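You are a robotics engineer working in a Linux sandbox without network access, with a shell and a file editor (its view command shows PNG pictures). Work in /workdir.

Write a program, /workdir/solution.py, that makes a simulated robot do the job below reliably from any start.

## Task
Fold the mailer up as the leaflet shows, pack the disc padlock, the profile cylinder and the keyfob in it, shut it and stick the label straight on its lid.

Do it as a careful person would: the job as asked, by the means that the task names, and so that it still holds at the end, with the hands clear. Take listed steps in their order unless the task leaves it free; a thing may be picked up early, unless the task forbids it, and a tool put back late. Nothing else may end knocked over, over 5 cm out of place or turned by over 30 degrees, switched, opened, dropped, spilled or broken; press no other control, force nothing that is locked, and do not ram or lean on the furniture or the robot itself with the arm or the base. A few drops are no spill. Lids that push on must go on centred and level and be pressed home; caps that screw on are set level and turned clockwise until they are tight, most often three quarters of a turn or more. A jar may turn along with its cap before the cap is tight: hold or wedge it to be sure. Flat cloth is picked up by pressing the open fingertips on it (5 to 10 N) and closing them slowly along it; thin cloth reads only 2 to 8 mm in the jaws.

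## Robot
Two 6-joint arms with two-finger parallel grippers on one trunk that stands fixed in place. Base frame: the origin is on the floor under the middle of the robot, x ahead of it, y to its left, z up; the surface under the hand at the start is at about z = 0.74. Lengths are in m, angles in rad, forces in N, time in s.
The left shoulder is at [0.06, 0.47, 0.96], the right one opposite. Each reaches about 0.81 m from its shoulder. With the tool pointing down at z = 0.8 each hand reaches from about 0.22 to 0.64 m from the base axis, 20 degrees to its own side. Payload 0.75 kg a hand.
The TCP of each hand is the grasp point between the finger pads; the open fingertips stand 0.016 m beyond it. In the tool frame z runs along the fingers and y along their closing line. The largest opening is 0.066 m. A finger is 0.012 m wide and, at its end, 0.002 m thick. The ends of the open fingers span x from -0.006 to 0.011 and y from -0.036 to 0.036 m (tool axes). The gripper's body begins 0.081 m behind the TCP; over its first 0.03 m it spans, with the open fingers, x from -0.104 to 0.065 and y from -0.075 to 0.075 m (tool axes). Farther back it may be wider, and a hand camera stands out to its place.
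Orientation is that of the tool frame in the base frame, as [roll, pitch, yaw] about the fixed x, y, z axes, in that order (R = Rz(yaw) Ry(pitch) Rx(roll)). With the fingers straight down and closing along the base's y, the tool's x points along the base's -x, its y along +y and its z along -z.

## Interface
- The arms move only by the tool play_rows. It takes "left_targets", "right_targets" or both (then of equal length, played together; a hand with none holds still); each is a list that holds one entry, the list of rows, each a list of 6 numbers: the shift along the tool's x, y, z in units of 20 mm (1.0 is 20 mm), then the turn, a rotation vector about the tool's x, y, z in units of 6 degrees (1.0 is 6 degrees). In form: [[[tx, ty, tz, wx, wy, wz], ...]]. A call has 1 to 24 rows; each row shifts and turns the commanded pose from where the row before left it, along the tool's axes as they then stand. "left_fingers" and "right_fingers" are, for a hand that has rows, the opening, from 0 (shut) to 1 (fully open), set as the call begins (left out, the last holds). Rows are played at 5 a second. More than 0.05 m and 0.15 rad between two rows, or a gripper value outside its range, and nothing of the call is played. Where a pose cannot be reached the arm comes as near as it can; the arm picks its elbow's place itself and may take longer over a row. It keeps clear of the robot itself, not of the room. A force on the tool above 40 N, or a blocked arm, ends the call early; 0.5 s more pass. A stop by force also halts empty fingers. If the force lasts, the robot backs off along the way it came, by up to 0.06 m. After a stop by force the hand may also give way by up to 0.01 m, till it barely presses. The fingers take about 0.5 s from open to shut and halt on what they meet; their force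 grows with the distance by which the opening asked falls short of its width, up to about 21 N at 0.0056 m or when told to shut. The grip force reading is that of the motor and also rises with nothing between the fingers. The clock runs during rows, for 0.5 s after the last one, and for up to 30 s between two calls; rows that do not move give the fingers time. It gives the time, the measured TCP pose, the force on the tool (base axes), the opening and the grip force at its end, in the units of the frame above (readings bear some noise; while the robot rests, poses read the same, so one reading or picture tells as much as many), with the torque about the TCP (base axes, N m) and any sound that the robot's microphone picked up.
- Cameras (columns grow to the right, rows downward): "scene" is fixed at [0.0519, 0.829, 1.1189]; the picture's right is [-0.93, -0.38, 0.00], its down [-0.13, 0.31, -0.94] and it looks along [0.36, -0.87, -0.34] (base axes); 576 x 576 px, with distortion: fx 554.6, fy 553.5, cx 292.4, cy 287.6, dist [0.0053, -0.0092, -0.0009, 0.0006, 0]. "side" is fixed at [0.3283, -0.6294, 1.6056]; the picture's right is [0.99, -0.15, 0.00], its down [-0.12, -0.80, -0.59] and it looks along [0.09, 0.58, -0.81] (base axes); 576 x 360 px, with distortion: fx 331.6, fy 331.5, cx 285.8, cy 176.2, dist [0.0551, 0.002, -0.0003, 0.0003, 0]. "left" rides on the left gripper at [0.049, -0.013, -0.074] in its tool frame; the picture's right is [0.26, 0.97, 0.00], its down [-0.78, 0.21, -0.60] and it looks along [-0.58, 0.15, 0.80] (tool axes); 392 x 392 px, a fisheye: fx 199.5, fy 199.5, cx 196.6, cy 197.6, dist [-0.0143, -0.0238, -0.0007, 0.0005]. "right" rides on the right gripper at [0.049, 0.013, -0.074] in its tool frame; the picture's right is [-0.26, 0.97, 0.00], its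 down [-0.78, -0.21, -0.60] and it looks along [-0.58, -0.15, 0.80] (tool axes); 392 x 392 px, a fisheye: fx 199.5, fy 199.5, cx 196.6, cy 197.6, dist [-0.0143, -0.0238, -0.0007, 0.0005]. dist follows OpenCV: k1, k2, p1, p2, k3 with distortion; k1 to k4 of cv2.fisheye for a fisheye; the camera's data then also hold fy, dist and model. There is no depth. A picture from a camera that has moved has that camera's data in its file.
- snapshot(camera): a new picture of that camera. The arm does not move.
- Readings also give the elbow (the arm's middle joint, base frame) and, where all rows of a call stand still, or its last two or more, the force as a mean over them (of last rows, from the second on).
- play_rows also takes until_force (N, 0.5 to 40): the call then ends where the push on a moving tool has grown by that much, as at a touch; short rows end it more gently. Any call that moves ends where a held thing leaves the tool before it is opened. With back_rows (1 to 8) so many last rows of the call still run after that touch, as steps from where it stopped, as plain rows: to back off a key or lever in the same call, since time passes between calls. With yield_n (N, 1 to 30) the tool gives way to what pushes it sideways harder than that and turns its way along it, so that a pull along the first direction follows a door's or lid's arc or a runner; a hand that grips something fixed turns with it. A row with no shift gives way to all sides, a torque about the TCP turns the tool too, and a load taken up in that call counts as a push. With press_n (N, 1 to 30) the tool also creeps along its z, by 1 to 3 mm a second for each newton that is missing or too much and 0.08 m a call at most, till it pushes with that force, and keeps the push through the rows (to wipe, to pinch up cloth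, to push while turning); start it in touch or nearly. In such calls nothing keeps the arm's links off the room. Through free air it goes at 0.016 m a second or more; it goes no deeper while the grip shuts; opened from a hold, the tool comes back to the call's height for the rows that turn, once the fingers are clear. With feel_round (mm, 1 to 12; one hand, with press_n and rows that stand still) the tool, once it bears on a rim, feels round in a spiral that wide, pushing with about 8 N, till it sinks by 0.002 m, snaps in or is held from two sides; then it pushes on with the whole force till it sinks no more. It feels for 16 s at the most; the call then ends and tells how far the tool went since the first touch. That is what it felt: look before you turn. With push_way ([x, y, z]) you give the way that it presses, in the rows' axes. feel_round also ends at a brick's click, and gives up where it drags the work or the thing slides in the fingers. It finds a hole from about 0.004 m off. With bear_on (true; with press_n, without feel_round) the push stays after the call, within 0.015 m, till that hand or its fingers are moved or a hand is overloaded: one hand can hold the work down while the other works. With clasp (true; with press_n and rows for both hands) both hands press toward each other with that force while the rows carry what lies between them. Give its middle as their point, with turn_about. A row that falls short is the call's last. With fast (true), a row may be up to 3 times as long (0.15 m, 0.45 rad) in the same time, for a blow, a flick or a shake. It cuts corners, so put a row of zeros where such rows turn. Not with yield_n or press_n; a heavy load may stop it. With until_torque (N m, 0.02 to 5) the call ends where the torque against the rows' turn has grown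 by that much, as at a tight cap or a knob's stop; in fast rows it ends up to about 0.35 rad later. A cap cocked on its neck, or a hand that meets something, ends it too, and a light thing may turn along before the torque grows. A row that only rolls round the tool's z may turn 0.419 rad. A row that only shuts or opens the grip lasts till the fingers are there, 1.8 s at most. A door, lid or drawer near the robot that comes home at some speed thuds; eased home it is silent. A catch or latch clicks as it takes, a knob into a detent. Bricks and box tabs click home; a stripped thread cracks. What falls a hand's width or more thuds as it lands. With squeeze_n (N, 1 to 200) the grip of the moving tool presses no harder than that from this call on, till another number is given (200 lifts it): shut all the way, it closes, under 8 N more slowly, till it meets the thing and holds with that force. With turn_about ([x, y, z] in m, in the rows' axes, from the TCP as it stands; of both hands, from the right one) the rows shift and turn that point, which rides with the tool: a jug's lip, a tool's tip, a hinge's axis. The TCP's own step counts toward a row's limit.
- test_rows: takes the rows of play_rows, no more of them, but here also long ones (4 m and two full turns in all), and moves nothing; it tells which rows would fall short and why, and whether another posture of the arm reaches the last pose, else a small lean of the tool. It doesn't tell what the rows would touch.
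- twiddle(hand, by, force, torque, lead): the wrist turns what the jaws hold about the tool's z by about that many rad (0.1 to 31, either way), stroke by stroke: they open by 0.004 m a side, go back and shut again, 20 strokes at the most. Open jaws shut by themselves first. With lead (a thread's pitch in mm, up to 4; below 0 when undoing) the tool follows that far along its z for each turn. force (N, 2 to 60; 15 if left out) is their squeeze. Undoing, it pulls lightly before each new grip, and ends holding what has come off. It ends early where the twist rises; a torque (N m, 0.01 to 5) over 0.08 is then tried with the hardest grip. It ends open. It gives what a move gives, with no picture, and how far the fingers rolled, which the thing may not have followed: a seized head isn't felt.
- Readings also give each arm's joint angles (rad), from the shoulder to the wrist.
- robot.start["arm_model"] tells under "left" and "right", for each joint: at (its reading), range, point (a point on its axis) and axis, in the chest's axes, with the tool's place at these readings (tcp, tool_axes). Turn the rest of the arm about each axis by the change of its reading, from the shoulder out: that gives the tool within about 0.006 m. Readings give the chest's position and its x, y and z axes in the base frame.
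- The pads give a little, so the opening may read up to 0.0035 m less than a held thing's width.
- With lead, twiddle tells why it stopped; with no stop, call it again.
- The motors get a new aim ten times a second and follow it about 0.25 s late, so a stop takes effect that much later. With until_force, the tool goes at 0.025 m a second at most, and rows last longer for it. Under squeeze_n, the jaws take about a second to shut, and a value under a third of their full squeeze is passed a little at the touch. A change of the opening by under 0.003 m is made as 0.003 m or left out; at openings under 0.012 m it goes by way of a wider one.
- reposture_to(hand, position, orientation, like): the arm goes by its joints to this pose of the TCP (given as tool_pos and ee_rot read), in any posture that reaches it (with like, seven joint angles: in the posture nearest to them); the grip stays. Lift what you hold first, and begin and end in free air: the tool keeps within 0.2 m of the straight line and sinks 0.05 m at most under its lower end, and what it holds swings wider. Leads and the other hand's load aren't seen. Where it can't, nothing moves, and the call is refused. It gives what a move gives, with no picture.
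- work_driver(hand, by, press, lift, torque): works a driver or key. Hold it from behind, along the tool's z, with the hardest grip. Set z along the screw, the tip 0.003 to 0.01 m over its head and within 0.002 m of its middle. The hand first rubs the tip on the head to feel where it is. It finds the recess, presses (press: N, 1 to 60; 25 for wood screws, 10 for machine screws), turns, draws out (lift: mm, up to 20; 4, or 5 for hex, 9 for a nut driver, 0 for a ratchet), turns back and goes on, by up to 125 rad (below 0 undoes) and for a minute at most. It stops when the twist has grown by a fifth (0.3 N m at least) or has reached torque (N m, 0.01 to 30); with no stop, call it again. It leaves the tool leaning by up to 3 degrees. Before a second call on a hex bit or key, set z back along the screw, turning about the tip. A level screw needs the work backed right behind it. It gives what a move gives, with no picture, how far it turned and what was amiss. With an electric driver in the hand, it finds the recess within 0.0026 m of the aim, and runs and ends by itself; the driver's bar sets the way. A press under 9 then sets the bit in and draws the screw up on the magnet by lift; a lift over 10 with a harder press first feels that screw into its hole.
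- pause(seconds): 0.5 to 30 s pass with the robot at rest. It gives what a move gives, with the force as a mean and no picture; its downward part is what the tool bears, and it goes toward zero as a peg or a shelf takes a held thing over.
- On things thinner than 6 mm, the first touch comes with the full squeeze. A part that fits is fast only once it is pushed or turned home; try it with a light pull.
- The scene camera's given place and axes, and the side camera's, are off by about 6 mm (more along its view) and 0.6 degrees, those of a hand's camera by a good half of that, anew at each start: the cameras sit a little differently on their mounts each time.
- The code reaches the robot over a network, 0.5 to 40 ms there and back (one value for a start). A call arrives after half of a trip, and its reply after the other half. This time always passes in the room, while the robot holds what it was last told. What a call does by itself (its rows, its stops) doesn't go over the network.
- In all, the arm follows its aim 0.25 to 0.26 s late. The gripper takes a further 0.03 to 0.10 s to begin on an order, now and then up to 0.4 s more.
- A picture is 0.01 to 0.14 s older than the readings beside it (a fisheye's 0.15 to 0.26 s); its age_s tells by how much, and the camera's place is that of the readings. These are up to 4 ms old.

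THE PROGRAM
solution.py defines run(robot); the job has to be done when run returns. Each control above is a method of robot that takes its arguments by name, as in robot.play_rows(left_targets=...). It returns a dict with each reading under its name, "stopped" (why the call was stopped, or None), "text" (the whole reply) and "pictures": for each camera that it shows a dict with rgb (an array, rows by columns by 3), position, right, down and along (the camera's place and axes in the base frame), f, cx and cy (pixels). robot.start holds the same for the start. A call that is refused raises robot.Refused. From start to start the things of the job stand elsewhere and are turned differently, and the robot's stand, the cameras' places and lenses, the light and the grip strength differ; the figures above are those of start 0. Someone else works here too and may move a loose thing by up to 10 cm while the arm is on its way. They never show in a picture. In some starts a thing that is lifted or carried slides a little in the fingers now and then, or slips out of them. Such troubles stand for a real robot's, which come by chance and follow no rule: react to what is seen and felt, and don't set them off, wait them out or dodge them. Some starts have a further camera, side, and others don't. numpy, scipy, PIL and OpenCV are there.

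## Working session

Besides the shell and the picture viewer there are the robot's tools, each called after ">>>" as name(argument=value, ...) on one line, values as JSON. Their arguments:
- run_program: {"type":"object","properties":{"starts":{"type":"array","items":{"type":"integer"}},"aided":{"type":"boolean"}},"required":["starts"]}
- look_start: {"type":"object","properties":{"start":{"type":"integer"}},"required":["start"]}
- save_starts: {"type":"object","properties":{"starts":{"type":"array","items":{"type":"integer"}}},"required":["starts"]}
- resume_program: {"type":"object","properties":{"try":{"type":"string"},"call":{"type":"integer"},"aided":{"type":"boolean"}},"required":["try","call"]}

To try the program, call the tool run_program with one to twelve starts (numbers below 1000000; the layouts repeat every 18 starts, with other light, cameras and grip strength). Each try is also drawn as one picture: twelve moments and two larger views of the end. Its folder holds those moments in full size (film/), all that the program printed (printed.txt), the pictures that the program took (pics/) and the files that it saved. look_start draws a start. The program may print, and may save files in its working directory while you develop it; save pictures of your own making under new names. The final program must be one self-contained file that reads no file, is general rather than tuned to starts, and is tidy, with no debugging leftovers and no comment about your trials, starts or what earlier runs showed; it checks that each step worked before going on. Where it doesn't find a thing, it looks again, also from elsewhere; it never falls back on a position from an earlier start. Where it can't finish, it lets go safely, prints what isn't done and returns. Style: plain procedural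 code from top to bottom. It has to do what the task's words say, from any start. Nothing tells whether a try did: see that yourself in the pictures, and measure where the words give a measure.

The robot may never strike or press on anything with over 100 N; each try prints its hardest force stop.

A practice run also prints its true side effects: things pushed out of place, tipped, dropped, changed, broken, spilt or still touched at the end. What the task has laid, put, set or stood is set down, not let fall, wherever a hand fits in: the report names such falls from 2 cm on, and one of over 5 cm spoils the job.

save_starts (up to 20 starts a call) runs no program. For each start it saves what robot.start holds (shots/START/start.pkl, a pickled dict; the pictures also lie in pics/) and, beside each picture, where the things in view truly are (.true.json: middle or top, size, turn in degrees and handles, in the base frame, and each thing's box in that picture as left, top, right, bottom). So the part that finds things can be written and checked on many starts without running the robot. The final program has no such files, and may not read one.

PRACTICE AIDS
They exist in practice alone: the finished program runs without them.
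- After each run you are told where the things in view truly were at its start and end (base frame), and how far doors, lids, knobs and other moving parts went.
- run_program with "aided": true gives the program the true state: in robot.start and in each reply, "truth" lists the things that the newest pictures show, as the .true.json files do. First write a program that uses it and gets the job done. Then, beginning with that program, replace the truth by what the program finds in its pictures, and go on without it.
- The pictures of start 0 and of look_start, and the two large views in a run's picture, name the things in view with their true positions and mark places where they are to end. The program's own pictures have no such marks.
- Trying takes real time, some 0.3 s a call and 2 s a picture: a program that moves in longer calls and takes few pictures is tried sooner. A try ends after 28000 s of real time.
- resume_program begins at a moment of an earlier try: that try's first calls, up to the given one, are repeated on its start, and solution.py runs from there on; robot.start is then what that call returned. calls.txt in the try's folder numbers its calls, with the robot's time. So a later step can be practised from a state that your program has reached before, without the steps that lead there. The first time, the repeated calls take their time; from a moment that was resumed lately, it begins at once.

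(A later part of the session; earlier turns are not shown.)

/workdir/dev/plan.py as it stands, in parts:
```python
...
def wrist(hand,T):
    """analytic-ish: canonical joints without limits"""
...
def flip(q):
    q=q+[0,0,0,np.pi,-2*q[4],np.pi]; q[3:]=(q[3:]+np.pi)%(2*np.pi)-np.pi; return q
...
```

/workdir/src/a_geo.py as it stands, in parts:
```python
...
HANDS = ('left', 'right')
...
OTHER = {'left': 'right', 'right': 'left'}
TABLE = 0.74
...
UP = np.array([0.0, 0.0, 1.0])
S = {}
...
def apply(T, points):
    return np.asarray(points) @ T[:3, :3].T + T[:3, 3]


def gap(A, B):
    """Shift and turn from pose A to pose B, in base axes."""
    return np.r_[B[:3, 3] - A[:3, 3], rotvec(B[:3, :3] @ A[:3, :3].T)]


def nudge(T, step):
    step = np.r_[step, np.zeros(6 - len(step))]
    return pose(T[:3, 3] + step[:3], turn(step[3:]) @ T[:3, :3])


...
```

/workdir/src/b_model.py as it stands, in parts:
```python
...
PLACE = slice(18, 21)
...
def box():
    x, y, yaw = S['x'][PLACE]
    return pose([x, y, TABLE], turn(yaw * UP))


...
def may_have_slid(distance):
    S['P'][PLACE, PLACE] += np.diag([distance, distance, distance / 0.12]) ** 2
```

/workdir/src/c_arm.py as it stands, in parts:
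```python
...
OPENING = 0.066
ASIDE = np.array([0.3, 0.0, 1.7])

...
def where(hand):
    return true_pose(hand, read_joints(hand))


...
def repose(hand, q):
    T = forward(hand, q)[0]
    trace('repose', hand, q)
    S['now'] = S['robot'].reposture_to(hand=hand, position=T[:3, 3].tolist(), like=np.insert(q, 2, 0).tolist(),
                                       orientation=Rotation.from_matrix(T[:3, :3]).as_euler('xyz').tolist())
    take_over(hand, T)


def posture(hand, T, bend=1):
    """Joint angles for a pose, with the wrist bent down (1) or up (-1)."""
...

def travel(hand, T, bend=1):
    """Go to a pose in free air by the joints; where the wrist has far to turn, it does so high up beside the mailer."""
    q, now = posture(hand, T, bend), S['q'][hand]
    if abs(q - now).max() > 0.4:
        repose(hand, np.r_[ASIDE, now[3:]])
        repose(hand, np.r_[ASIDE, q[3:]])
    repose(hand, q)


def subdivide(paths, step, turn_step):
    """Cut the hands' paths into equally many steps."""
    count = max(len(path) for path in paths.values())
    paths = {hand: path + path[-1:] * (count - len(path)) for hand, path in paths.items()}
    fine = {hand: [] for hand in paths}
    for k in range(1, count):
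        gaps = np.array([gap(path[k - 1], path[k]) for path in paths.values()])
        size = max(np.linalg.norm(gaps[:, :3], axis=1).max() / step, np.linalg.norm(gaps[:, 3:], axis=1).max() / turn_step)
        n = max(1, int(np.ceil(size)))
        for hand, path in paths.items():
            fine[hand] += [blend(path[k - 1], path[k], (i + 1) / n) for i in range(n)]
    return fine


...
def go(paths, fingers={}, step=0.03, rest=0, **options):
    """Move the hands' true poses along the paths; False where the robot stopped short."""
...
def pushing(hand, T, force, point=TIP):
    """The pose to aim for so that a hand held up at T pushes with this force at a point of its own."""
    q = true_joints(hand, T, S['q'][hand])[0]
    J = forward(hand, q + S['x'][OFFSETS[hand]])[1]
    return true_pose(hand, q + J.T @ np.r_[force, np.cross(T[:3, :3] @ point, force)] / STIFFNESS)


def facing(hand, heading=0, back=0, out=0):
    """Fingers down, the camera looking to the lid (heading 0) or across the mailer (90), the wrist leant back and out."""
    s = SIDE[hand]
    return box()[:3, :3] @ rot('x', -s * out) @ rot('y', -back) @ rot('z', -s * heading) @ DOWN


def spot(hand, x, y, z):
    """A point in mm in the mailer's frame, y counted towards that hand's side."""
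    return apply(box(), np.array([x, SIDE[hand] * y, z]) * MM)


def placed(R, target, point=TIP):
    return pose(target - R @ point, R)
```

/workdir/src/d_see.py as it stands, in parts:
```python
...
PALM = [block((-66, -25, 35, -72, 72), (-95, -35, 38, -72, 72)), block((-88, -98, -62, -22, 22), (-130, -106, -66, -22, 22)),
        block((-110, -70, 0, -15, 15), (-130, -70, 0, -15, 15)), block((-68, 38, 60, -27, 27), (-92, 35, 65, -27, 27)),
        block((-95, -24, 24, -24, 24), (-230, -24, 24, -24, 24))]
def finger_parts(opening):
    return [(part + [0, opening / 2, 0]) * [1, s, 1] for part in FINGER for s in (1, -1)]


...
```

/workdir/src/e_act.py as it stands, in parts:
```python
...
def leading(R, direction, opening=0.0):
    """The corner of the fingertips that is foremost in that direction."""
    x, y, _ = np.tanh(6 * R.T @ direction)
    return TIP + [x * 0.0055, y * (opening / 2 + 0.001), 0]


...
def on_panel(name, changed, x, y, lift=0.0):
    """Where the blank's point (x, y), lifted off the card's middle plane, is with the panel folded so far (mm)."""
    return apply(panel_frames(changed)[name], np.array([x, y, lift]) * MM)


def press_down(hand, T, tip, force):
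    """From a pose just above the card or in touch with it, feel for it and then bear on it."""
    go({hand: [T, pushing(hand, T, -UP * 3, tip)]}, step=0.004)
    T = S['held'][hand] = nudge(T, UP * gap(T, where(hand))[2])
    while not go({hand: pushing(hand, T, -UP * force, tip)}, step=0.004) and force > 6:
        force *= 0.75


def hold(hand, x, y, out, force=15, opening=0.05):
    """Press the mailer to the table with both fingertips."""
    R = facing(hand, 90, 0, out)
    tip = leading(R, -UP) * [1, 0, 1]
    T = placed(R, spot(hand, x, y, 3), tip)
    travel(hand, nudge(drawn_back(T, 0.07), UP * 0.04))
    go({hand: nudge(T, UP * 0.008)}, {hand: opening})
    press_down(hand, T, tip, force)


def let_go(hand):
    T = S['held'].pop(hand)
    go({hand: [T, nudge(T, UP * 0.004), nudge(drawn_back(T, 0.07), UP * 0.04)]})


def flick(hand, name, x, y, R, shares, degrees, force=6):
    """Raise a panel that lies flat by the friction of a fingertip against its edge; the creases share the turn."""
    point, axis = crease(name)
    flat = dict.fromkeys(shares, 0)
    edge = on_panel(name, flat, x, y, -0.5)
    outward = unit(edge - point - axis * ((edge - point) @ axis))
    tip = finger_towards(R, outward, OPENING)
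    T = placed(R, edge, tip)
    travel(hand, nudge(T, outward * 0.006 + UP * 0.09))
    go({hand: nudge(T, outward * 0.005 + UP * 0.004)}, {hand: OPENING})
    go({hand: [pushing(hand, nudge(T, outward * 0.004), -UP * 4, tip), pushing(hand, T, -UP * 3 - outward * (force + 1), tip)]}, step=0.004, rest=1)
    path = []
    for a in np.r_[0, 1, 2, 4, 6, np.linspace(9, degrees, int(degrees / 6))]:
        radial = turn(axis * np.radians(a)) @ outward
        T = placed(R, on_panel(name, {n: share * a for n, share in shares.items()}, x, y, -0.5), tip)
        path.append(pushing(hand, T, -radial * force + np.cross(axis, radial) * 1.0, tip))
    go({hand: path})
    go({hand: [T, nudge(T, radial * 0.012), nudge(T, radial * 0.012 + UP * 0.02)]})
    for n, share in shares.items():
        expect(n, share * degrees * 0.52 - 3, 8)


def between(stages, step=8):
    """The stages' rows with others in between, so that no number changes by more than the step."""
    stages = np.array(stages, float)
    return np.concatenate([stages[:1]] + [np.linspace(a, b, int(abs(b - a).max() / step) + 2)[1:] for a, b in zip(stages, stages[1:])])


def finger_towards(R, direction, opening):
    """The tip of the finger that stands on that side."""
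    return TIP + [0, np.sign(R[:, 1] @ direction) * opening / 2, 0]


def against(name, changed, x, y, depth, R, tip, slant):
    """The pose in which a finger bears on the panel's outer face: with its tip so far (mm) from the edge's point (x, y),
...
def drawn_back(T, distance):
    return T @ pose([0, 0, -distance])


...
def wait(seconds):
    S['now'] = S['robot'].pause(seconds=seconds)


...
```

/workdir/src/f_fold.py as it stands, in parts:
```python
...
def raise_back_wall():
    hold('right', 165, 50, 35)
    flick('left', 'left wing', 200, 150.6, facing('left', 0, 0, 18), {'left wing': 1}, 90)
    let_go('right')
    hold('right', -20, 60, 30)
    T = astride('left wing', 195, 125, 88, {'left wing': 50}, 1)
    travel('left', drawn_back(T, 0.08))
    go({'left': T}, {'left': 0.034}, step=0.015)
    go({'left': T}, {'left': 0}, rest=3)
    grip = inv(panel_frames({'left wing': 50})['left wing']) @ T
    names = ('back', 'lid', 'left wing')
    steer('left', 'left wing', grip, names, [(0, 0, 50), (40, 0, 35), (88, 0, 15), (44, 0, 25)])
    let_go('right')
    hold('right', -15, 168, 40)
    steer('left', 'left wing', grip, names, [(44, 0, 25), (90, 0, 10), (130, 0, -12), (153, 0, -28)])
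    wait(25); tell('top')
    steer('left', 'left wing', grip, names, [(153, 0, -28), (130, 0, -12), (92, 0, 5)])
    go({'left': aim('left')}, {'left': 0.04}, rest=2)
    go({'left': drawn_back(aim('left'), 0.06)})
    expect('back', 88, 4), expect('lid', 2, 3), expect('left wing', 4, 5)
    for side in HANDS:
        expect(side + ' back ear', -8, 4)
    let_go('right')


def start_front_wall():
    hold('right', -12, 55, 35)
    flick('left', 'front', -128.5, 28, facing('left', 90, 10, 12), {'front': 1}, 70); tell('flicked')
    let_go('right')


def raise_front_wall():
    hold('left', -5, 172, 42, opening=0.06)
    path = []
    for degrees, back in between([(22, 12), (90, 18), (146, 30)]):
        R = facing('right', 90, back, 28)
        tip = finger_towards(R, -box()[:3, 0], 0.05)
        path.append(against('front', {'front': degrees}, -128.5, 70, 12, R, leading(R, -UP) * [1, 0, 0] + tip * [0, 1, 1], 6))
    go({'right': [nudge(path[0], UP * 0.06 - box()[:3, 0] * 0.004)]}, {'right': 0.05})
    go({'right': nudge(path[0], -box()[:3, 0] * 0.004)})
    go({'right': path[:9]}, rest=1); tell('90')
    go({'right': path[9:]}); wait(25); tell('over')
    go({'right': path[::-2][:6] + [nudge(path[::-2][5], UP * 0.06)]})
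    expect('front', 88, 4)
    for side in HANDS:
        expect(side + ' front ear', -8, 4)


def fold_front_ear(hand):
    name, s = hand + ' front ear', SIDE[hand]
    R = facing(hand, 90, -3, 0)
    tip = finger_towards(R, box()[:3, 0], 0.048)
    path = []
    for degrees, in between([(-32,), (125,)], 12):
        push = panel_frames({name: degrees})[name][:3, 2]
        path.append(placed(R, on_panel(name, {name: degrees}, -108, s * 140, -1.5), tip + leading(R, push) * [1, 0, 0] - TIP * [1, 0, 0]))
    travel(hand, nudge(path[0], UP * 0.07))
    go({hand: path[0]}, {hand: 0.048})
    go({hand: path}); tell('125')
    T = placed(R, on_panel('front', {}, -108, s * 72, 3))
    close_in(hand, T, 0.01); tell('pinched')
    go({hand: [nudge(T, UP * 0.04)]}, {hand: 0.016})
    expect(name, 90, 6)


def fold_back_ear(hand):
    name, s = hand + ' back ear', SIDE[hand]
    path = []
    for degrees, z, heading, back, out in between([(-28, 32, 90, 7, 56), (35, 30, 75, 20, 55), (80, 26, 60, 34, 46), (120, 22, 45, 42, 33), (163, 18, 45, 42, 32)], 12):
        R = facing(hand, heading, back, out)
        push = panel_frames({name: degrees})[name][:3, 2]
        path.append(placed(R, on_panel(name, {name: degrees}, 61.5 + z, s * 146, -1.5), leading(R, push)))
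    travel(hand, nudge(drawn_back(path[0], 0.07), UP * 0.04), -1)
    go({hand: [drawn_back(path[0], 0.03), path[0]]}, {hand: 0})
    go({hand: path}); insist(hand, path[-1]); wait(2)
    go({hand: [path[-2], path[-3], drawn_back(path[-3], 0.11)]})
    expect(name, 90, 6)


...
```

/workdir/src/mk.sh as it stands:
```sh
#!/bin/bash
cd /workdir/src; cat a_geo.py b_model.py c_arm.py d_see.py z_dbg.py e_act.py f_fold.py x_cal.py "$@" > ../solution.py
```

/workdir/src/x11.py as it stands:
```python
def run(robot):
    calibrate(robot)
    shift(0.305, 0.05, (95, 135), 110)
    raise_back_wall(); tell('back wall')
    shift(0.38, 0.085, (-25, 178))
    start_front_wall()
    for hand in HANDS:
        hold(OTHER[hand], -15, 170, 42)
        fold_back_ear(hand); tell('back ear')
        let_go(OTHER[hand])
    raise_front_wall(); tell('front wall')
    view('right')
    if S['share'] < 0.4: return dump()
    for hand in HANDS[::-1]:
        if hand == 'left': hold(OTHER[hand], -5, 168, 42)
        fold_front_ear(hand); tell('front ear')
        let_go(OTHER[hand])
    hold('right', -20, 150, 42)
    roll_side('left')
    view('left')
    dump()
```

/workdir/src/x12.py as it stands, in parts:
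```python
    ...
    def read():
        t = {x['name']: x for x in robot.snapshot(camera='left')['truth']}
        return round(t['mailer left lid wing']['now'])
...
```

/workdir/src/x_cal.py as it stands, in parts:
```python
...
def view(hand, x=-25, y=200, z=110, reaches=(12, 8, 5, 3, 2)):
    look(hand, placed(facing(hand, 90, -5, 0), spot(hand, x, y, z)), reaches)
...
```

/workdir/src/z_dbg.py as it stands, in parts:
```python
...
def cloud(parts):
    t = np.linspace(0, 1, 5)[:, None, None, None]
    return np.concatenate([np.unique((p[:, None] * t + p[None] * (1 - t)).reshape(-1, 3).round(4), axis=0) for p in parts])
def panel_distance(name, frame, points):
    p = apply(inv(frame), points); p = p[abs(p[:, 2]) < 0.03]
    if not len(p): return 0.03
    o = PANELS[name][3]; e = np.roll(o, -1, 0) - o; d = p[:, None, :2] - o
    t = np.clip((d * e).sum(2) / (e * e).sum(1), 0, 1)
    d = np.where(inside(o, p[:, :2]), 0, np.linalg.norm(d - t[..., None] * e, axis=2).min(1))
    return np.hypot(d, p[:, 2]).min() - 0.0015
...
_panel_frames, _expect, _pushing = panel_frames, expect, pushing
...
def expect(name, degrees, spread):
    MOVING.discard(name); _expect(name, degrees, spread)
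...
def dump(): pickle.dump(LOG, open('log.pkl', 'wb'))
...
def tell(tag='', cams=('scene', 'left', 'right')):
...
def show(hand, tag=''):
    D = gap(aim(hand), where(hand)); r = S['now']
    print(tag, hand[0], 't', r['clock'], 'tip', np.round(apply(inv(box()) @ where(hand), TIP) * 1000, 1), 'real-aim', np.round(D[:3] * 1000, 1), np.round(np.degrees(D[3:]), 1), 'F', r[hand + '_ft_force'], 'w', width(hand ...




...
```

```bash
cd /workdir/src && python3 - <<'E'
s=open('c_arm.py').read()
s=s.replace("ASIDE = np.array([0.3, 0.0, 1.7])","DRAWN_IN = np.array([-0.05, 1.7])")
a=s.index("def travel("); b=s.index("def subdivide")
s=s[:a]+'''def withdraw(hand):
    repose(hand, np.r_[S['q'][hand][0], DRAWN_IN, S['q'][hand][3:]])


def travel(hand, T, bend=1):
    """Go to a pose in free air by the joints; on longer ways the arm swings round drawn in and high up."""
    q = posture(hand, T, bend)
    if abs(q - S['q'][hand]).max() > 0.4:
        withdraw(hand)
        repose(hand, np.r_[q[0], DRAWN_IN, q[3:]])
    repose(hand, q)


'''+s[b:]
open('c_arm.py','w').write(s)
s=open('e_act.py').read()
a=s.index("def hold("); b=s.index("def let_go")
s=s[:a]+'''def hold(hand, x, y, out, back=0, opening=0.05):
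    """Press the mailer to the table with the fingertips."""
    R = facing(hand, 90, back, out)
    tip = leading(R, -UP) * [1, 0, 1]
    T = placed(R, spot(hand, x, y, 3), tip)
    travel(hand, nudge(drawn_back(T, 0.07), UP * 0.04))
    go({hand: nudge(T, UP * 0.008)}, {hand: opening})
    press_down(hand, T, tip, 15)


'''+s[b:]
open('e_act.py','w').write(s)
s=open('f_fold.py').read()
a=s.index("def start_front_wall"); b=s.index("def fold_front_ear")
s=s[:a]+'''def start_front_wall():
    hold('right', -18, 45, 42, 12, 0)
    flick('left', 'front', -128.5, 35, facing('left', 90, 8, 0), {'front': 1}, 75); tell('flicked')
    let_go('right')


def raise_front_wall():
    hold('right', -15, 165, 40)
    path, opening = [], 0.036
    for degrees, back in between([(25, 8), (90, 10), (147, 20)]):
        R = facing('left', 90, back, -6)
        tip = finger_towards(R, -box()[:3, 0], opening)
        path.append(against('front', {'front': degrees}, -128.5, 28, 12, R, tip, 6))
    ready = nudge(path[0], -box()[:3, 0] * 0.004)
    travel('left', nudge(ready, UP * 0.06))
    go({'left': ready}, {'left': opening})
    go({'left': path}, rest=1); wait(25); tell('over')
    go({'left': path[::-2][:5] + [nudge(path[::-2][4], UP * 0.06)]})
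    expect('front', 84, 4)
    for side in HANDS:
        expect(side + ' front ear', -6, 4)


'''+s[b:]
open('f_fold.py','w').write(s)
s=open('x11.py').read()
a=s.index("    raise_front_wall()"); b=s.index("    hold('right', -20, 150")
s=s[:a]+'''    raise_front_wall(); tell('front wall')
    for hand in HANDS:
        if hand == 'right': hold('left', -5, 168, 42)
        fold_front_ear(hand); tell('front ear')
        let_go(OTHER[hand])
    view('left')
    if S['share'] < 0.4: return dump()
'''+s[b:]
open('x11.py','w').write(s)
E
./mk.sh x11.py && python3 fake.py 12
```

```text
   65.3 CLOSE feeder right 8 [ -15. -164.   15.]
-- top
   106.3 CLOSE feeder right 8 [ -15. -164.   11.]
-- back wall
   110.8 CLOSE left wing left 6 [-20. 181.   3.]
   112.3 REPOSE left wing left 13 [-20. 181.  93.]
   117.9 CLOSE other left 8 [-101.   35.   10.]
   123.1 CLOSE other left -7 [-66.  35.  62.]
-- flicked
   125.9 CLOSE other right -4 [-25. -64.  54.]
   125.9 CLOSE front right 6 [-18. -41.   7.]
   125.9 CLOSE right front ear right -1 [-18. -41.   7.]
   125.9 REPOSE other right 1 [-33. -87.  98.]
   127.2 CLOSE feeder right 0 [ -15. -178.   36.]
   134.8 CLOSE left front ear left 7 [19. 81. 21.]
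-- back ear
   142.0 CLOSE feeder right 0 [ -15. -178.   33.]
   151.1 CLOSE right front ear right 7 [ 19. -81.  21.]
-- back ear
-- over
-- front wall
-- 125
-- pinched
-- front ear
   204.8 CLOSE feeder right 7 [ -15. -172.   33.]
-- 125
-- pinched
-- front ear
-- flicked
-- half
-- level
   238.6 CLOSE left front ear left 7 [-37.  81.  30.]
-- down
-- near
-- shut
0.0
   243.6 CLOSE left front ear left 2 [-37. 100.  28.]
-- open
calls 202 time 245.4
```

```bash
cd /workdir/dev && cat plan.py | head -60; cat util.py
```

```text
"""stance search helpers"""
import pickle, numpy as np, itertools
exec(open('/workdir/solution.py').read()); FAKE=True
class R_: start=pickle.load(open('/workdir/shots/12/start.pkl','rb'))
begin(R_)
def wrist(hand,T):
    """analytic-ish: canonical joints without limits"""
    arm=S['arm'][hand]; keep=arm['range'].copy(); arm['range'][3:]=[-20,20]
    q,miss=true_joints(hand,T,CACHE.get('seed',np.array([0.6,0.5,1.7,0.3,0.8,0])))
    if miss>1e-3: q,miss=true_joints(hand,T,np.array([0.6,0.5,1.7,1.3,-0.8,0]))
    arm['range'][:]=keep
    if q[4]<0: q=q+[0,0,0,np.pi,-2*q[4],np.pi]
    q[3:]=(q[3:]+np.pi)%(2*np.pi)-np.pi
    if miss<1e-3: CACHE['seed']=q
    return q,miss
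def flip(q):
    q=q+[0,0,0,np.pi,-2*q[4],np.pi]; q[3:]=(q[3:]+np.pi)%(2*np.pi)-np.pi; return q
def dp(layers,w=0.004):
    """layers: lists of (stance,q,score); maximise the sum of scores with smooth joints"""
    cost=-np.array([c[2] for c in layers[0]]); back=[]
    for A,B in zip(layers,layers[1:]):
        qa=np.array([c[1][3:] for c in A]); qb=np.array([c[1][3:] for c in B]); sa=np.array([c[0] for c in A]); sb=np.array([c[0] for c in B])
        dq=abs(qb[:,None]-qa[None]); ds=abs(sb[:,None]-sa[None]); ds[...,0]=np.minimum(ds[...,0],360-ds[...,0])
        t=cost[None]+w*(dq**2).sum(2)+w*(np.radians(ds)**2).sum(2)*2+1e3*(dq.max(2)>0.9)+1e3*(np.sign([c[1][4] for c in B])[:,None]!=np.sign([c[1][4] for c in A])[None])
        back.append(t.argmin(1)); cost=t.min(1)-np.array([c[2] for c in B])
    i=cost.argmin(); out=[layers[-1][i]]
    for L,b in zip(layers[-2::-1],back[::-1]): i=b[i]; out.append(L[i])
    return out[::-1],cost.min()
import numpy as np, cv2, json, pickle
from scipy.spatial.transform import Rotation as Rot
def load(path):
    c=json.load(open(path+'.json'))
    for k in ('position','right','down','along','dist'): c[k]=np.array(c[k],float)
    c['rgb']=cv2.imread(path+'.png')[:,:,::-1].copy()
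    return c
def camR(c):
    R=np.stack([c['right'],c['down'],c['along']],1)
    u,_,v=np.linalg.svd(R); return u@v
def proj_cam(c,Q):
    x,y,z=Q[...,0],Q[...,1],Q[...,2]; d=c['dist']
    if c['model']=='fisheye':
        r=np.hypot(x,y)+1e-12; t=np.arctan2(r,z); t=np.minimum(t,1.5); t2=t*t
        td=t*(1+t2*(d[0]+t2*(d[1]+t2*(d[2]+t2*d[3]))))
        a,b=td*x/r,td*y/r
    else:
        z=np.maximum(z,1e-3); x=x/z; y=y/z; r2=np.minimum(x*x+y*y,3); k=1+r2*(d[0]+r2*(d[1]+r2*d[4]))
        a=x*k+2*d[2]*x*y+d[3]*(r2+2*x*x); b=y*k+d[2]*(r2+2*y*y)+2*d[3]*x*y
    return np.stack([c['f']*a+c['cx'],c['fy']*b+c['cy']],-1)
def proj(c,P,R=None,p=None):
    R=camR(c) if R is None else R; p=c['position'] if p is None else p
    return proj_cam(c,(np.asarray(P)-p)@R)
def truth(i):
    th={}
    for c in ['scene','side','left','right']:
        for t in json.load(open(f'/workdir/shots/{i}/pics/000_{c}.true.json'))['things']: th[t['name']]=t
    return th
def Rz(a): return Rot.from_euler('z',a).as_matrix()
def true_box(th):
    m=th['mailer']; c=np.array(m['centre']); angs=[]
    for n,t in th.items():
        if 'moves' in t and ('wall top' in n or 'inner' in n or 'outer' in n):
            d=np.array(t['centre'])-c; s=1 if 'left' in n else -1
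            angs.append(np.arctan2(s*d[1],s*d[0])-np.pi/2)
    return np.array([c[0],c[1],0.7415]),np.mean(angs)
```

```bash
cd /workdir/dev && cat > p_front.py <<'E'
from plan import *
from scipy.spatial import cKDTree
S['x'][PLACE]=[0.38,0.085,0]
expect('back',88,1)
def body(T,w): return apply(T,np.r_[cloud(PALM),cloud(finger_parts(w))])
C={w:np.r_[cloud(PALM),cloud(finger_parts(w))] for w in (0,0.066)}
def panels(T,w,changed,skip=()):
    p=C[w]; p=apply(T,p[p[:,2]<-0.012]); F=_panel_frames(changed)
    return min([panel_distance(n,F[n],p) for n in ('back','lid','tuck','left wing','right wing','left back ear','right back ear','front','left front ear','right front ear') if n not in skip]+[p[:,2].min()-TABLE+0.005, np.maximum(p[:,0]-0.18,p[:,2]-0.833).min()])
from plan import _panel_frames
holds=[]
for x,y,h,b,o in itertools.product((-15,0,15,30),(20,45),(0,45,90,135,180,-135,-90,-45),(0,10,20),(10,20,30,40)):
    R=facing('right',h,b,o); T=placed(R,spot('right',x,y,3)); q,miss=wrist('right',T)
    if miss>1e-3 or q[2]<0.45 or q[4]<0.2 or min(abs(q[3:]).max(),abs(flip(q)[3:]).max())>2.85: continue
    c=min(panels(T,0,{'front':a}) for a in (0,35,70))
    if c>0.011: holds.append(((x,y,h,b,o),c,apply(T,C[0])))
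print(len(holds))
res=[]
for y,h,b,o in itertools.product((20,35),(90,-90),(5,12),(0,15,28)):
    R=facing('left',h,b,o); tip=finger_towards(R,np.array([-1,0,0]),0.066)
    Ts=[placed(R,on_panel('front',{'front':a},-128.5,y),tip) for a in (0,35,70)]
    qs=[wrist('left',T)[0] for T in Ts]
    if min(q[4] for q in qs)<0.16 or min(max(abs(f(q)[3:]).max() for q in qs) for f in (flip,lambda q:q))>2.9: continue
    c=min(panels(T,0.066,{},('front',)) for T in Ts)
    tree=cKDTree(np.concatenate([apply(T,C[0.066]) for T in Ts]))
    for s,ch,p in holds:
        d=tree.query(p[::2])[0].min()-0.008
        res.append((round(min(c,ch,d)*1000),s,(y,h,b,o),round(c*1000),round(ch*1000),round(d*1000)))
res.sort(reverse=True)
for r in res[:14]: print(r)
E
python3 p_front.py
```

```text
49
(20, (0, 45, 180, 10, 10), (35, -90, 5, 28), 23, 22, 20)
(19, (0, 45, 180, 10, 10), (35, 90, 5, 28), 23, 22, 19)
(18, (-15, 45, 180, 0, 10), (35, 90, 5, 28), 23, 18, 21)
(18, (-15, 45, 180, 0, 10), (35, -90, 5, 28), 23, 18, 22)
(17, (-15, 45, 180, 0, 30), (35, 90, 5, 28), 23, 17, 38)
(17, (-15, 45, 180, 0, 30), (35, 90, 5, 15), 23, 17, 21)
(17, (-15, 45, 180, 0, 30), (35, -90, 5, 28), 23, 17, 52)
(17, (-15, 45, 180, 0, 30), (35, -90, 5, 15), 23, 17, 35)
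(17, (-15, 45, 180, 0, 30), (20, 90, 5, 28), 23, 17, 28)
(17, (-15, 45, 180, 0, 30), (20, 90, 5, 15), 23, 17, 21)
(17, (-15, 45, 180, 0, 30), (20, -90, 5, 28), 23, 17, 40)
(17, (-15, 45, 180, 0, 30), (20, -90, 5, 15), 23, 17, 21)
(17, (-15, 45, 180, 0, 20), (35, 90, 5, 28), 23, 17, 26)
(17, (-15, 45, 180, 0, 20), (35, 90, 5, 15), 23, 17, 21)
```

```bash
cd /workdir/src && python3 - <<'E'
import re
s=open('e_act.py').read()
s=s.replace("def hold(hand, x, y, out, back=0, opening=0.05):","def hold(hand, x, y, out, back=0, opening=0.05, heading=90):").replace("R = facing(hand, 90, back, out)\n    tip = leading(R, -UP) * [1, 0, 1]","R = facing(hand, heading, back, out)\n    tip = leading(R, -UP) * [1, 0, 1]")
open('e_act.py','w').write(s)
s=open('f_fold.py').read()
s=s.replace("hold('right', -18, 45, 42, 12, 0)","hold('right', -12, 40, 28, 0, 0, 180)").replace("-128.5, 35, facing('left', 90, 8, 0), {'front': 1}, 75)","-128.5, 24, facing('left', -90, 5, 15), {'front': 1}, 72)")
open('f_fold.py','w').write(s)
E
./mk.sh x11.py && python3 fake.py 12 | grep -v '^--'
```

```text
   65.3 CLOSE feeder right 8 [ -15. -164.   15.]
   106.3 CLOSE feeder right 8 [ -15. -164.   11.]
   110.8 CLOSE left wing left 6 [-20. 181.   3.]
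   112.3 REPOSE left wing left 13 [-20. 181.  93.]
   127.4 CLOSE feeder right 0 [ -15. -178.   36.]
   142.2 CLOSE feeder right 0 [ -15. -178.   33.]
   205.0 CLOSE feeder right 7 [ -15. -172.   33.]
   238.8 CLOSE left front ear left 7 [-37.  81.  30.]
0.0
   243.8 CLOSE left front ear left 2 [-37. 100.  28.]
calls 202 time 245.6
```

>>> run_program(starts=[12], aided=true)

```text
start 12: the program ran to its end; ended at 369 s after 240 calls; force stops 0; side effects: none; picture: runs/027_start12/film.png
truly, at the start (base frame, m): mailer middle [0.336, 0.004, 0.741], turned -64.0 degrees; disc padlock middle [0.687, 0.405, 0.749], turned -6.0 degrees; mailer inside top [0.34, 0.006, 0.743], turned -64.0 degrees; profile cylinder middle [0.541, 0.304, 0.748], turned 146.0 degrees; keyfob middle [0.681, 0.216, 0.748], turned 13.0 degrees; label middle [0.5, -0.33, 0.815], turned -95.0 degrees; mailer right outer wall middle [0.396, -0.119, 0.741], turned to 0.0 degrees (shut 90.0, open 0.0); mailer front wall middle [0.251, -0.038, 0.741], turned to 0.0 degrees (shut 90.0, open 0.0); mailer left lid wing middle [0.454, 0.192, 0.741], turned to 0.0 degrees (shut 90.0, open 0.0); mailer back wall middle [0.422, 0.046, 0.741], turned to -0.0 degrees (shut 90.0, open 0.0); mailer right front ear middle [0.308, -0.152, 0.741], turned to -0.0 degrees (shut 90.0, open 0.0); mailer right wall top middle [0.412, -0.152, 0.741], turned to 0.0 degrees (shut 90.0, open 0.0); mailer right back ear middle [0.476, -0.07, 0.741], turned to 0.0 degrees (shut 90.0, open 0.0); mailer left back ear middle [0.364, 0.159, 0.741], turned to 0.0 degrees (shut 90.0, open 0.0); mailer right inner wall middle [0.428, -0.185, 0.741], turned to 0.0 degrees (shut 90.0, open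 0.0); mailer left outer wall middle [0.276, 0.127, 0.741], turned to 0.0 degrees (shut 90.0, open 0.0)
truly, at the end (base frame, m): mailer middle [0.386, 0.08, 0.742], turned -94.0 degrees; disc padlock middle [0.687, 0.405, 0.749], turned -6.0 degrees; mailer inside top [0.39, 0.079, 0.743], turned -94.0 degrees; profile cylinder middle [0.541, 0.304, 0.748], turned 146.0 degrees; keyfob middle [0.681, 0.216, 0.748], turned 13.0 degrees; label middle [0.5, -0.33, 0.815], turned -95.0 degrees; mailer right front ear middle [0.284, -0.041, 0.742], turned to 0.2 degrees (shut 90.0, open 0.0); mailer front wall middle [0.292, 0.086, 0.742], turned to 0.0 degrees (shut 90.0, open 0.0); mailer left inner wall middle [0.401, 0.289, 0.742], turned to 0.1 degrees (shut 90.0, open 0.0); mailer left wall top middle [0.398, 0.253, 0.742], turned to 0.8 degrees (shut 90.0, open 0.0); mailer right back ear middle [0.423, -0.026, 0.78], turned to 83.2 degrees (shut 90.0, open 0.0); mailer right outer wall middle [0.376, -0.057, 0.741], turned to 0.0 degrees (shut 90.0, open 0.0); mailer left outer wall middle [0.396, 0.216, 0.741], turned to -0.0 degrees (shut 90.0, open 0.0); mailer left front ear middle [0.302, 0.213, 0.742], turned to 1.1 degrees (shut 90.0, open 0.0); mailer left lid wing middle [0.487, 0.19, 0.865], turned to 5.1 degrees (shut 90.0, open 0.0); mailer right wall top middle [0.374, -0.094, 0.742], turned to 1.2 degrees (shut 90.0, open 0.0)
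truly, parts that move: mailer right outer wall turns from 90 (shut) to 0 (open) degrees: 0 at the start, -0.1 to 0 on the way, 0 at the end; mailer front wall turns from 90 (shut) to 0 (open) degrees: 0 at the start, 0 to 0.1 on the way, 0 at the end; mailer left lid wing turns from 90 (shut) to 0 (open) degrees: 0 at the start, -26.3 to 89.9 on the way, 5.1 at the end; mailer back wall turns from 90 (shut) to 0 (open) degrees: -0 at the start, -0 to 85.1 on the way, 73.5 at the end; mailer right front ear turns from 90 (shut) to 0 (open) degrees: -0 at the start, -0 to 0.2 on the way, 0.2 at the end; mailer right wall top turns from 90 (shut) to 0 (open) degrees: 0 at the start, 0 to 1.3 on the way, 1.2 at the end; mailer right back ear turns from 90 (shut) to 0 (open) degrees: 0 at the start, -20 to 147 on the way, 83.2 at the end; mailer left back ear turns from 90 (shut) to 0 (open) degrees: 0 at the start, -8.6 to 0 on the way, -8.5 at the end
look left 0.98 [0.315 0.043 0.057] 
look right 0.98 [0.316 0.043 0.058] 
look left 0.95 [0.302 0.05  0.007] 
look right 0.97 [0.302 0.051 0.007] 
top t160 (-4 0 1 tilt 0) back=145 LW=-26 RBE=-20
back wall t168 (-4 0 1 tilt 0) back=83 LBE=-9 LW=5 RBE=-9
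look left 0.87 [0.381 0.082 0.   ] back=82 lid=9 LBE=-9 LW=4 RBE=-11
look right 0.95 [ 0.381  0.081 -0.001] back=81 lid=10 LBE=-10 LW=-5 RBE=-10
flicked t214 (4 -2 -4 tilt 0) back=79 lid=2 RBE=-9
back ear t242 (5 -1 -4 tilt 0) back=78 LW=5 RBE=-8
back ear t271 (5 -1 -4 tilt 0) back=74 LBE=-8 RBE=83
over t318 (5 -1 -4 tilt 0) back=74 lid=2 RBE=83
front wall t320 (5 -1 -4 tilt 0) back=74 lid=2 RBE=83
125 t328 (5 -1 -4 tilt 0) back=74 RBE=83
pinched t334 (5 -1 -4 tilt 0) back=74 RBE=83
front ear t335 (5 -1 -4 tilt 0) back=74 RBE=83
125 t355 (5 -1 -4 tilt 0) back=74 LBE=-8 RBE=83
pinched t361 (5 -1 -4 tilt 0) back=73 LBE=-8 RBE=83
front ear t362 (5 -1 -4 tilt 0) back=73 LBE=-8 RBE=83
look left 0.26 [ 0.381  0.081 -0.001] back=81 front=96 lid=10 LBE=88 LFE=90 LW=-5 RBE=80 RFE=91
```

```bash
cd /workdir && cat dev/lg.py && python3 dev/lg.py 027_start12 200 243 | cut -c1-200; ls runs/027_start12 runs/027_start12/film | head -50
```

```text
import sys,pickle,numpy as np,glob
G={}; d=glob.glob(f'/workdir/runs/{sys.argv[1]}*')[int(sys.argv[4]) if len(sys.argv)>4 else 0]; exec(open(d+'/solution.py').read(),G); S=G['S']
G['trace']=lambda *a:None
L=pickle.load(open(d+'/log.pkl','rb')); t0,t1=float(sys.argv[2]),float(sys.argv[3])
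for e in L:
    if e[0]=='picture': S.update(e[2]); G['fit_mailer'](e[1]) if e[3]>36 else 0
    if e[0]=='move' and t0<=e[1]['clock']<=t1:
        S['now']=e[1]; S['q']=e[2]
        for h in G['HANDS']: G['show'](h)
    if e[0]=='truth' and t0<=e[3]<=t1: print(e[3],{k:v for k,v in e[1].items() if abs(v)>0.5})
 l t 206.1 tip [-100.1   24.4    6.6] real-aim [ 0.5 -0.4 -1.1] [ 0.3 -0.1  0. ] F [1.3, -2.7, 3.5] w 0.0659
 r t 206.1 tip [-11.6 -41.3   2.8] real-aim [12.9 13.9 27.7] [ 3.6 -2.2 -0.7] F [5.6, 6.5, 19.6] w 0.0
 l t 209.2 tip [-86.2  26.2   5.7] real-aim [-16.9  -7.7  -0.1] [ 0.3  0.3 -2.8] F [-12.5, 5.6, 5.1] w 0.0659
 r t 209.2 tip [ -8.7 -45.    2.7] real-aim [15.8 10.3 27.6] [ 3.  -2.1 -1.1] F [1.7, -0.9, 21.4] w 0.0
 l t 213.2 tip [-42.1  33.2  62.9] real-aim [-1.1  0.6 -0.9] [-0.  -0.1  0.1] F [-6.0, 5.3, 0.7] w 0.0659
 r t 213.2 tip [ -8.7 -45.2   2.7] real-aim [15.8 10.1 27.7] [ 3.  -2.  -1.1] F [1.2, -0.2, 22.5] w 0.0
 l t 214.3 tip [-53.9  25.6  99.5] real-aim [-0.3  0.8  0.3] [0.2 0.4 0.2] F [-0.6, 0.2, -6.6] w 0.0659
 r t 214.3 tip [ -8.7 -45.2   2.7] real-aim [15.8 10.1 27.7] [ 3.  -2.  -1.1] F [2.0, -0.3, 21.9] w 0.0
214.3 {'back': 79.4, 'right back ear': -8.6, 'lid': 2.0}
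 l t 216.4 tip [-53.8  25.1 101.1] real-aim [-0.1  0.3  1.9] [0.2 0.4 0.2] F [0.5, -0.1, -5.5] w 0.0659
 r t 216.4 tip [-12.2 -71.1 103.9] real-aim [-0.3  1.8 -0.7] [-0.  -0.3 -0. ] F [6.4, 8.4, -4.0] w 0.0
 l t 221.9 tip [-53.2  24.  103.1] real-aim [ 0.4 -0.7  3.8] [-0.   0.1  0.1] F [1.2, -0.9, -4.5] w 0.0659
 r t 221.9 tip [ -16.  -165.5   14.1] real-aim [-1.   0.5 -0.5] [-0.2 -0.1  0.2] F [-4.9, -4.2, 4.2] w 0.0499
 l t 223.4 tip [-53.2  23.9 103.6] real-aim [ 0.4 -0.8  4.3] [-0.   0.   0.1] F [0.6, -1.3, -4.1] w 0.0659
 r t 223.4 tip [ -15.3 -164.7    6.2] real-aim [0.7 3.4 3.6] [ 0.6 -0.3  0.2] F [-0.1, -0.1, 7.8] w 0.0499
 l t 224.9 tip [-53.1  23.7 104. ] real-aim [ 0.5 -1.   4.7] [-0.1  0.   0.1] F [1.8, -2.0, -4.1] w 0.0659
 r t 224.9 tip [ -14.9 -164.9    5.9] real-aim [ 5.1 12.4 19.5] [ 2.6 -1.1  0.3] F [-0.6, -1.1, 25.8] w 0.0499
 l t 231.7 tip [ 88.9 135.5  34.2] real-aim [-1.  -2.3  1.1] [ 0.2 -0.  -0.1] F [-6.0, 2.0, 4.1] w 0.0
 r t 231.7 tip [ -14.9 -165.     5.9] real-aim [ 5.1 12.3 19.5] [ 2.5 -1.   0.1] F [-0.9, 0.3, 24.1] w 0.0499
 l t 236.0 tip [45.3 59.4 16.1] real-aim [-0.8  1.8 -1.1] [ 0.2 -0.  -0.1] F [-4.4, 4.8, 4.0] w 0.0
 r t 236.0 tip [ -14.9 -165.     5.9] real-aim [ 5.1 12.3 19.5] [ 2.5 -1.   0. ] F [-0.7, -0.5, 22.7] w 0.0499
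 l t 237.0 tip [45.9 57.5 16.5] real-aim [-1.   1.6 -1.8] [0.4 0.2 0.2] F [-2.6, 3.0, -2.4] w 0.0
 r t 237.0 tip [ -14.9 -165.     5.9] real-aim [ 5.1 12.3 19.5] [ 2.5 -1.   0. ] F [-0.8, -0.6, 23.2] w 0.0499
 l t 237.9 tip [46.3 56.6 18.8] real-aim [-0.8  0.6 -0.2] [0.1 0.2 0.1] F [1.6, -1.5, -6.6] w 0.0
 r t 237.9 tip [ -14.9 -165.     5.9] real-aim [ 5.1 12.3 19.5] [ 2.5 -1.   0. ] F [-1.1, -0.1, 23.9] w 0.0499
 l t 242.2 tip [-40.1 107.7  90.4] real-aim [ 1.  -3.7  0. ] [ 0.1 -0.1  0.3] F [3.0, -5.1, -6.6] w 0.0
 r t 242.2 tip [ -14.9 -165.     5.9] real-aim [ 5.1 12.3 19.5] [ 2.5 -1.1 -0.1] F [-0.2, -2.1, 23.9] w 0.0499
242.2 {'right wall top': 0.6, 'right back ear': -8.5, 'left wing': 5.1, 'back': np.float64(77.86689988049244)}
runs/027_start12:
calls.txt
film
film.png
fit001.jpg
fit002.jpg
fit003.jpg
fit004.jpg
fit005.jpg
fit006.jpg
fit007.jpg
fit008.jpg
fit009.jpg
fit010.jpg
fit011.jpg
fit012.jpg
fit013.jpg
fit014.jpg
fit015.jpg
log.pkl
pics
printed.txt
solution.py

runs/027_start12/film:
00_0s.png
01_26s.png
02_50s.png
03_81s.png
04_105s.png
05_133s.png
06_177s.png
07_214s.png
08_259s.png
09_321s.png
10_355s.png
11_369s.png
```

```bash
cd /workdir/src && python3 - <<'E'
s=open('e_act.py').read()
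a=s.index("    travel(hand, nudge(T, outward * 0.006 + UP * 0.09))"); b=s.index("    path = []\n    for a in np.r_[0, 1, 2")
s=s[:a]+'''    outside, other = nudge(T, outward * 0.007), OTHER[hand]
    travel(hand, nudge(outside, UP * 0.09))
    go({hand: nudge(outside, UP * 0.006)}, {hand: OPENING})
    go({hand: [outside, pushing(hand, outside, -UP * 10, tip)]}, step=0.006, rest=1); show(hand, 'down')
    T = nudge(T, UP * gap(T, where(hand))[2])
    go({hand: [pushing(hand, T, -UP * press - outward * force, tip) for press in (10, 8, 6, 4, 3)],
        other: pushing(other, S['held'][other], -UP * 15 + outward * 3)}, step=0.008, rest=1); show(hand, 'edge')
'''+s[b:]
open('e_act.py','w').write(s)
s=open('f_fold.py').read()
s=s.replace("[(153, 0, -28), (130, 0, -12), (92, 0, 5)]","[(153, 0, -28), (130, 5, -12), (100, 30, 0), (88, 14, 5)]").replace("expect('back', 88, 4), expect('lid', 2, 3)","expect('back', 85, 4), expect('lid', 14, 4)")
s=s.replace("between([(-28, 32, 90, 7, 56)","between([(-33, 32, 90, 7, 56)")
open('f_fold.py','w').write(s)
s=open('x11.py').read()
s=s.replace("    start_front_wall()\n","    start_front_wall()\n    if tell().get('front', 0) < 10: return dump()\n    view('right'); view('left')\n")
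open('x11.py','w').write(s)
E
sed -i "s/^G\['tell'\]=.*/G['tell']=lambda tag='',*a,**k:print('--',tag) or dict.fromkeys(G['NAMES'],90)/" fake.py
./mk.sh x11.py && python3 fake.py 12 | grep -v '^--'
```

```text
   67.0 CLOSE feeder right 8 [ -15. -164.   15.]
   108.2 CLOSE feeder right 8 [ -15. -164.   11.]
   108.2 REPOSE left wing left 12 [-25. 178.  93.]
   108.2 REPOSE right wing right 13 [ -25. -178.   93.]
   109.3 CLOSE left wing left 0 [-25. 178.  64.]
   109.3 CLOSE right wing right 4 [ -25. -178.   64.]
   115.6 REPOSE tuck right 12 [-15. -76. 155.]
   115.6 REPOSE lid right 5 [-12. -73. 105.]
   116.9 CLOSE lid right 0 [-12. -65.  81.]
   116.9 CLOSE tuck right 1 [-12. -65.  81.]
   129.7 CLOSE lid right 0 [-12. -65.  80.]
   129.7 CLOSE tuck right 2 [-12. -65.  80.]
   129.7 CLOSE right wing right 1 [-12. -65.  80.]
   129.7 REPOSE lid right 5 [-12. -73. 105.]
   129.7 REPOSE tuck right 2 [-12. -73. 105.]
   129.7 REPOSE right wing right 6 [-12. -73. 105.]
   132.4 CLOSE feeder right 0 [ -15. -178.   36.]
   147.4 CLOSE feeder right 0 [ -15. -178.   33.]
   164.8 CLOSE feeder right 7 [ -15. -172.   36.]
   210.0 CLOSE feeder right 7 [ -15. -172.   33.]
   236.6 CLOSE tuck left 6 [  0. 122. 131.]
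   243.8 CLOSE left wing left -1 [-38.  84.  59.]
   245.5 CLOSE lid left -1 [-38.  81.  42.]
   245.5 CLOSE tuck left 0 [-38.  82.  46.]
   245.5 CLOSE left front ear left 7 [-37.  81.  30.]
0.0
   251.6 REPOSE tuck left 1 [-50. 100. 117.]
calls 213 time 252.3
```

```bash
cd /workdir/src && python3 - <<'E'
s=open('f_fold.py').read()
s=s.replace("[(153, 0, -28), (130, 5, -12), (100, 30, 0), (88, 14, 5)]","[(153, 0, -28), (130, 3, -12), (98, 18, 0), (88, 8, 5)]").replace("expect('back', 85, 4), expect('lid', 14, 4)","expect('back', 82, 4), expect('lid', 7, 3)")
open('f_fold.py','w').write(s)
E
./mk.sh x11.py && python3 fake.py 12 | grep -v '^--' | grep -v feeder
```

```text
   246.1 CLOSE left front ear left 7 [-37.  81.  30.]
0.0
calls 213 time 252.9
```

>>> run_program(starts=[12], aided=true)

```text
start 12: the program ran to its end; ended at 218 s after 135 calls; force stops 0; side effects: none; picture: runs/028_start12/film.png
truly, at the start (base frame, m): mailer middle [0.336, 0.004, 0.741], turned -64.0 degrees; disc padlock middle [0.687, 0.405, 0.749], turned -6.0 degrees; mailer inside top [0.34, 0.006, 0.743], turned -64.0 degrees; profile cylinder middle [0.541, 0.304, 0.748], turned 146.0 degrees; keyfob middle [0.681, 0.216, 0.748], turned 13.0 degrees; label middle [0.5, -0.33, 0.815], turned -95.0 degrees; mailer right outer wall middle [0.396, -0.119, 0.741], turned to 0.0 degrees (shut 90.0, open 0.0); mailer front wall middle [0.251, -0.038, 0.741], turned to 0.0 degrees (shut 90.0, open 0.0); mailer left lid wing middle [0.454, 0.192, 0.741], turned to 0.0 degrees (shut 90.0, open 0.0); mailer back wall middle [0.422, 0.046, 0.741], turned to -0.0 degrees (shut 90.0, open 0.0); mailer right front ear middle [0.308, -0.152, 0.741], turned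 to -0.0 degrees (shut 90.0, open 0.0); mailer right wall top middle [0.412, -0.152, 0.741], turned to 0.0 degrees (shut 90.0, open 0.0); mailer right back ear middle [0.476, -0.07, 0.741], turned to 0.0 degrees (shut 90.0, open 0.0); mailer left back ear middle [0.364, 0.159, 0.741], turned to 0.0 degrees (shut 90.0, open 0.0); mailer right inner wall middle [0.428, -0.185, 0.741], turned to 0.0 degrees (shut 90.0, open 0.0); mailer left outer wall middle [0.276, 0.127, 0.741], turned to 0.0 degrees (shut 90.0, open 0.0)
truly, at the end (base frame, m): mailer middle [0.381, 0.084, 0.741], turned -93.0 degrees; disc padlock middle [0.687, 0.405, 0.749], turned -6.0 degrees; mailer inside top [0.385, 0.084, 0.743], turned -93.0 degrees; profile cylinder middle [0.541, 0.304, 0.748], turned 146.0 degrees; keyfob middle [0.681, 0.216, 0.748], turned 13.0 degrees; label middle [0.5, -0.33, 0.815], turned -95.0 degrees; mailer right lid wing middle [0.457, -0.036, 0.867], turned to 0.1 degrees (shut 90.0, open 0.0); mailer front wall middle [0.286, 0.089, 0.742], turned to 0.0 degrees (shut 90.0, open 0.0); mailer lid middle [0.462, 0.08, 0.867], turned to 2.4 degrees (shut 90.0, open 0.0); mailer right outer wall middle [0.374, -0.053, 0.742], turned to 0.0 degrees (shut 90.0, open 0.0); mailer right back ear middle [0.446, -0.046, 0.772], turned to -9.6 degrees (shut 90.0, open 0.0); mailer back wall middle [0.448, 0.081, 0.775], turned to 79.9 degrees (shut 90.0, open 0.0); mailer right front ear middle [0.281, -0.039, 0.742], turned to 0.3 degrees (shut 90.0, open 0.0); mailer left front ear middle [0.293, 0.216, 0.742], turned to 0.0 degrees (shut 90.0, open 0.0); mailer right wall top middle [0.373, -0.089, 0.742], turned to -0.0 degrees (shut 90.0, open 0.0); mailer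 tuck flap middle [0.474, 0.08, 0.956], turned to 0.0 degrees (shut 90.0, open 0.0)
truly, parts that move: mailer right outer wall turns from 90 (shut) to 0 (open) degrees: 0 at the start, -0.1 to 0.1 on the way, 0 at the end; mailer front wall turns from 90 (shut) to 0 (open) degrees: 0 at the start, 0 to 0 on the way, 0 at the end; mailer left lid wing turns from 90 (shut) to 0 (open) degrees: 0 at the start, -26.8 to 88.8 on the way, 5.1 at the end; mailer back wall turns from 90 (shut) to 0 (open) degrees: -0 at the start, -0 to 86 on the way, 79.9 at the end; mailer right front ear turns from 90 (shut) to 0 (open) degrees: -0 at the start, -0 to 0.3 on the way, 0.3 at the end; mailer right wall top turns from 90 (shut) to 0 (open) degrees: 0 at the start, -0.1 to 0.9 on the way, -0 at the end; mailer right back ear turns from 90 (shut) to 0 (open) degrees: 0 at the start, -21.7 to 0 on the way, -9.6 at the end; mailer left back ear turns from 90 (shut) to 0 (open) degrees: 0 at the start, -9.6 to 0 on the way, -9.6 at the end
look left 0.97 [0.315 0.043 0.062] 
look right 0.97 [0.315 0.043 0.064] 
look left 0.94 [0.303 0.05  0.011] 
look right 0.97 [0.303 0.051 0.009] 
down l t 84.6 tip [199.7 126.4  11.3] real-aim [ 6.9 -4.  13.4] [-0.9 -1.8  0.2] F [0.2, -1.1, 13.9] w 0.065
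edge l t 87.1 tip [199.4 116.7  12.2] real-aim [17.  25.8  1.6] [ 0.6 -0.3  2.5] F [-3.7, 10.4, -1.2] w 0.0659
top t160 (-4 2 0 tilt 0) back=147 LW=-27 RBE=-22
back wall t168 (-4 2 0 tilt 0) back=84 LBE=-10 LW=5 RBE=-10
look left 0.87 [0.38  0.085 0.002] back=82 lid=11 LBE=-9 LW=4 RBE=-11
look right 0.96 [0.38  0.084 0.002] back=82 lid=11 LBE=-10 LW=-5 RBE=-11
down l t 208.1 tip [-104.6   23.8    5.2] real-aim [ 3.2 -8.5 10.2] [-1.7 -0.7  0.8] F [0.4, -0.9, 16.1] w 0.0656
edge l t 210.5 tip [-90.9  26.2   6.2] real-aim [-17.3  -6.5  -0.2] [ 0.5  0.7 -2.4] F [-10.2, 2.5, -3.6] w 0.0659
flicked t215 (1 0 -3 tilt 0) back=80 lid=2 RBE=-10
 t217 (1 0 -3 tilt 0) back=80 lid=2 RBE=-10
```

```bash
cd /workdir/src && python3 - <<'E'
s=open('e_act.py').read()
s=s.replace("    go({hand: path})\n    go({hand: [T, nudge(T, radial","    if name == 'front':\n        for k in (2, 4): go({hand: path[k - 2:k]}, rest=1); show(hand, 'lift'); tell('', (hand,))\n        path = path[4:]\n    go({hand: path})\n    go({hand: [T, nudge(T, radial")
open('e_act.py','w').write(s)
s=open('x11.py').read()
s=s.replace("    start_front_wall()\n    if tell().get('front', 0) < 10: return dump()\n","""    for stance in ((-90, 5, 15), (-90, 14, -3), (90, 24, 0)):
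        hold('right', -12, 40, 30, 0, 0, 180)
        flick('left', 'front', -128.5, 24, facing('left', *stance), {'front': 1}, 72)
        let_go('right')
        if tell().get('front', 0) > 10: break
        expect('front', 0, 1); may_have_slid(0.01); withdraw('right'); view('left')
    else: return dump()
    may_have_slid(0.01)
""")
open('x13.py','w').write(s)
E
./mk.sh x13.py && sed -i "s/dict.fromkeys(G\['NAMES'\],90)/dict.fromkeys(G['NAMES'],int(sys.argv[2]) if sys.argv[2:] else 90)/" fake.py && python3 fake.py 12 0| grep -v '^--' | grep -v feeder
```

```text
   135.5 NEAR LIMIT/JUMP left [-103.   24.   15.] [ 1.15  0.53  1.88 -0.38  0.71  3.  ] [-0.    0.07  0.01 -0.03 -0.07  0.04]
   136.6 CLOSE slab left 3 [-103.   24.   15.]
   139.6 CLOSE other left 6 [-96.  24.   9.]
   139.6 CLOSE other right 2 [-12. -40.   3.]
   140.7 CLOSE slab left 7 [-96.  24.   9.]
   140.7 CLOSE other left 6 [-96.  24.   9.]
   140.7 NEAR LIMIT/JUMP left [-96.  24.  11.] [ 1.14  0.55  1.87 -0.38  0.7   2.99] [-0. -0. -0.  0.  0. -0.]
   147.7 CLOSE other right 4 [-12. -66.  79.]
   147.7 REPOSE other right 10 [-12. -75. 104.]
   161.1 CLOSE slab left -6 [-98.  24.  21.]
   161.1 CLOSE other left 5 [-98.  24.  25.]
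calls 148 time 164.6
```

```bash
cd /workdir/src && sed -i "s/((-90, 5, 15), (-90, 14, -3), (90, 24, 0))/((-90, 5, 15), (-90, 10, 2))/; s/-128.5, 24, facing/-128.5, 30, facing/" x13.py && ./mk.sh x13.py && python3 fake.py 12 0| grep -v '^--' | grep -v feeder
```

```text
calls 126 time 148.4
```

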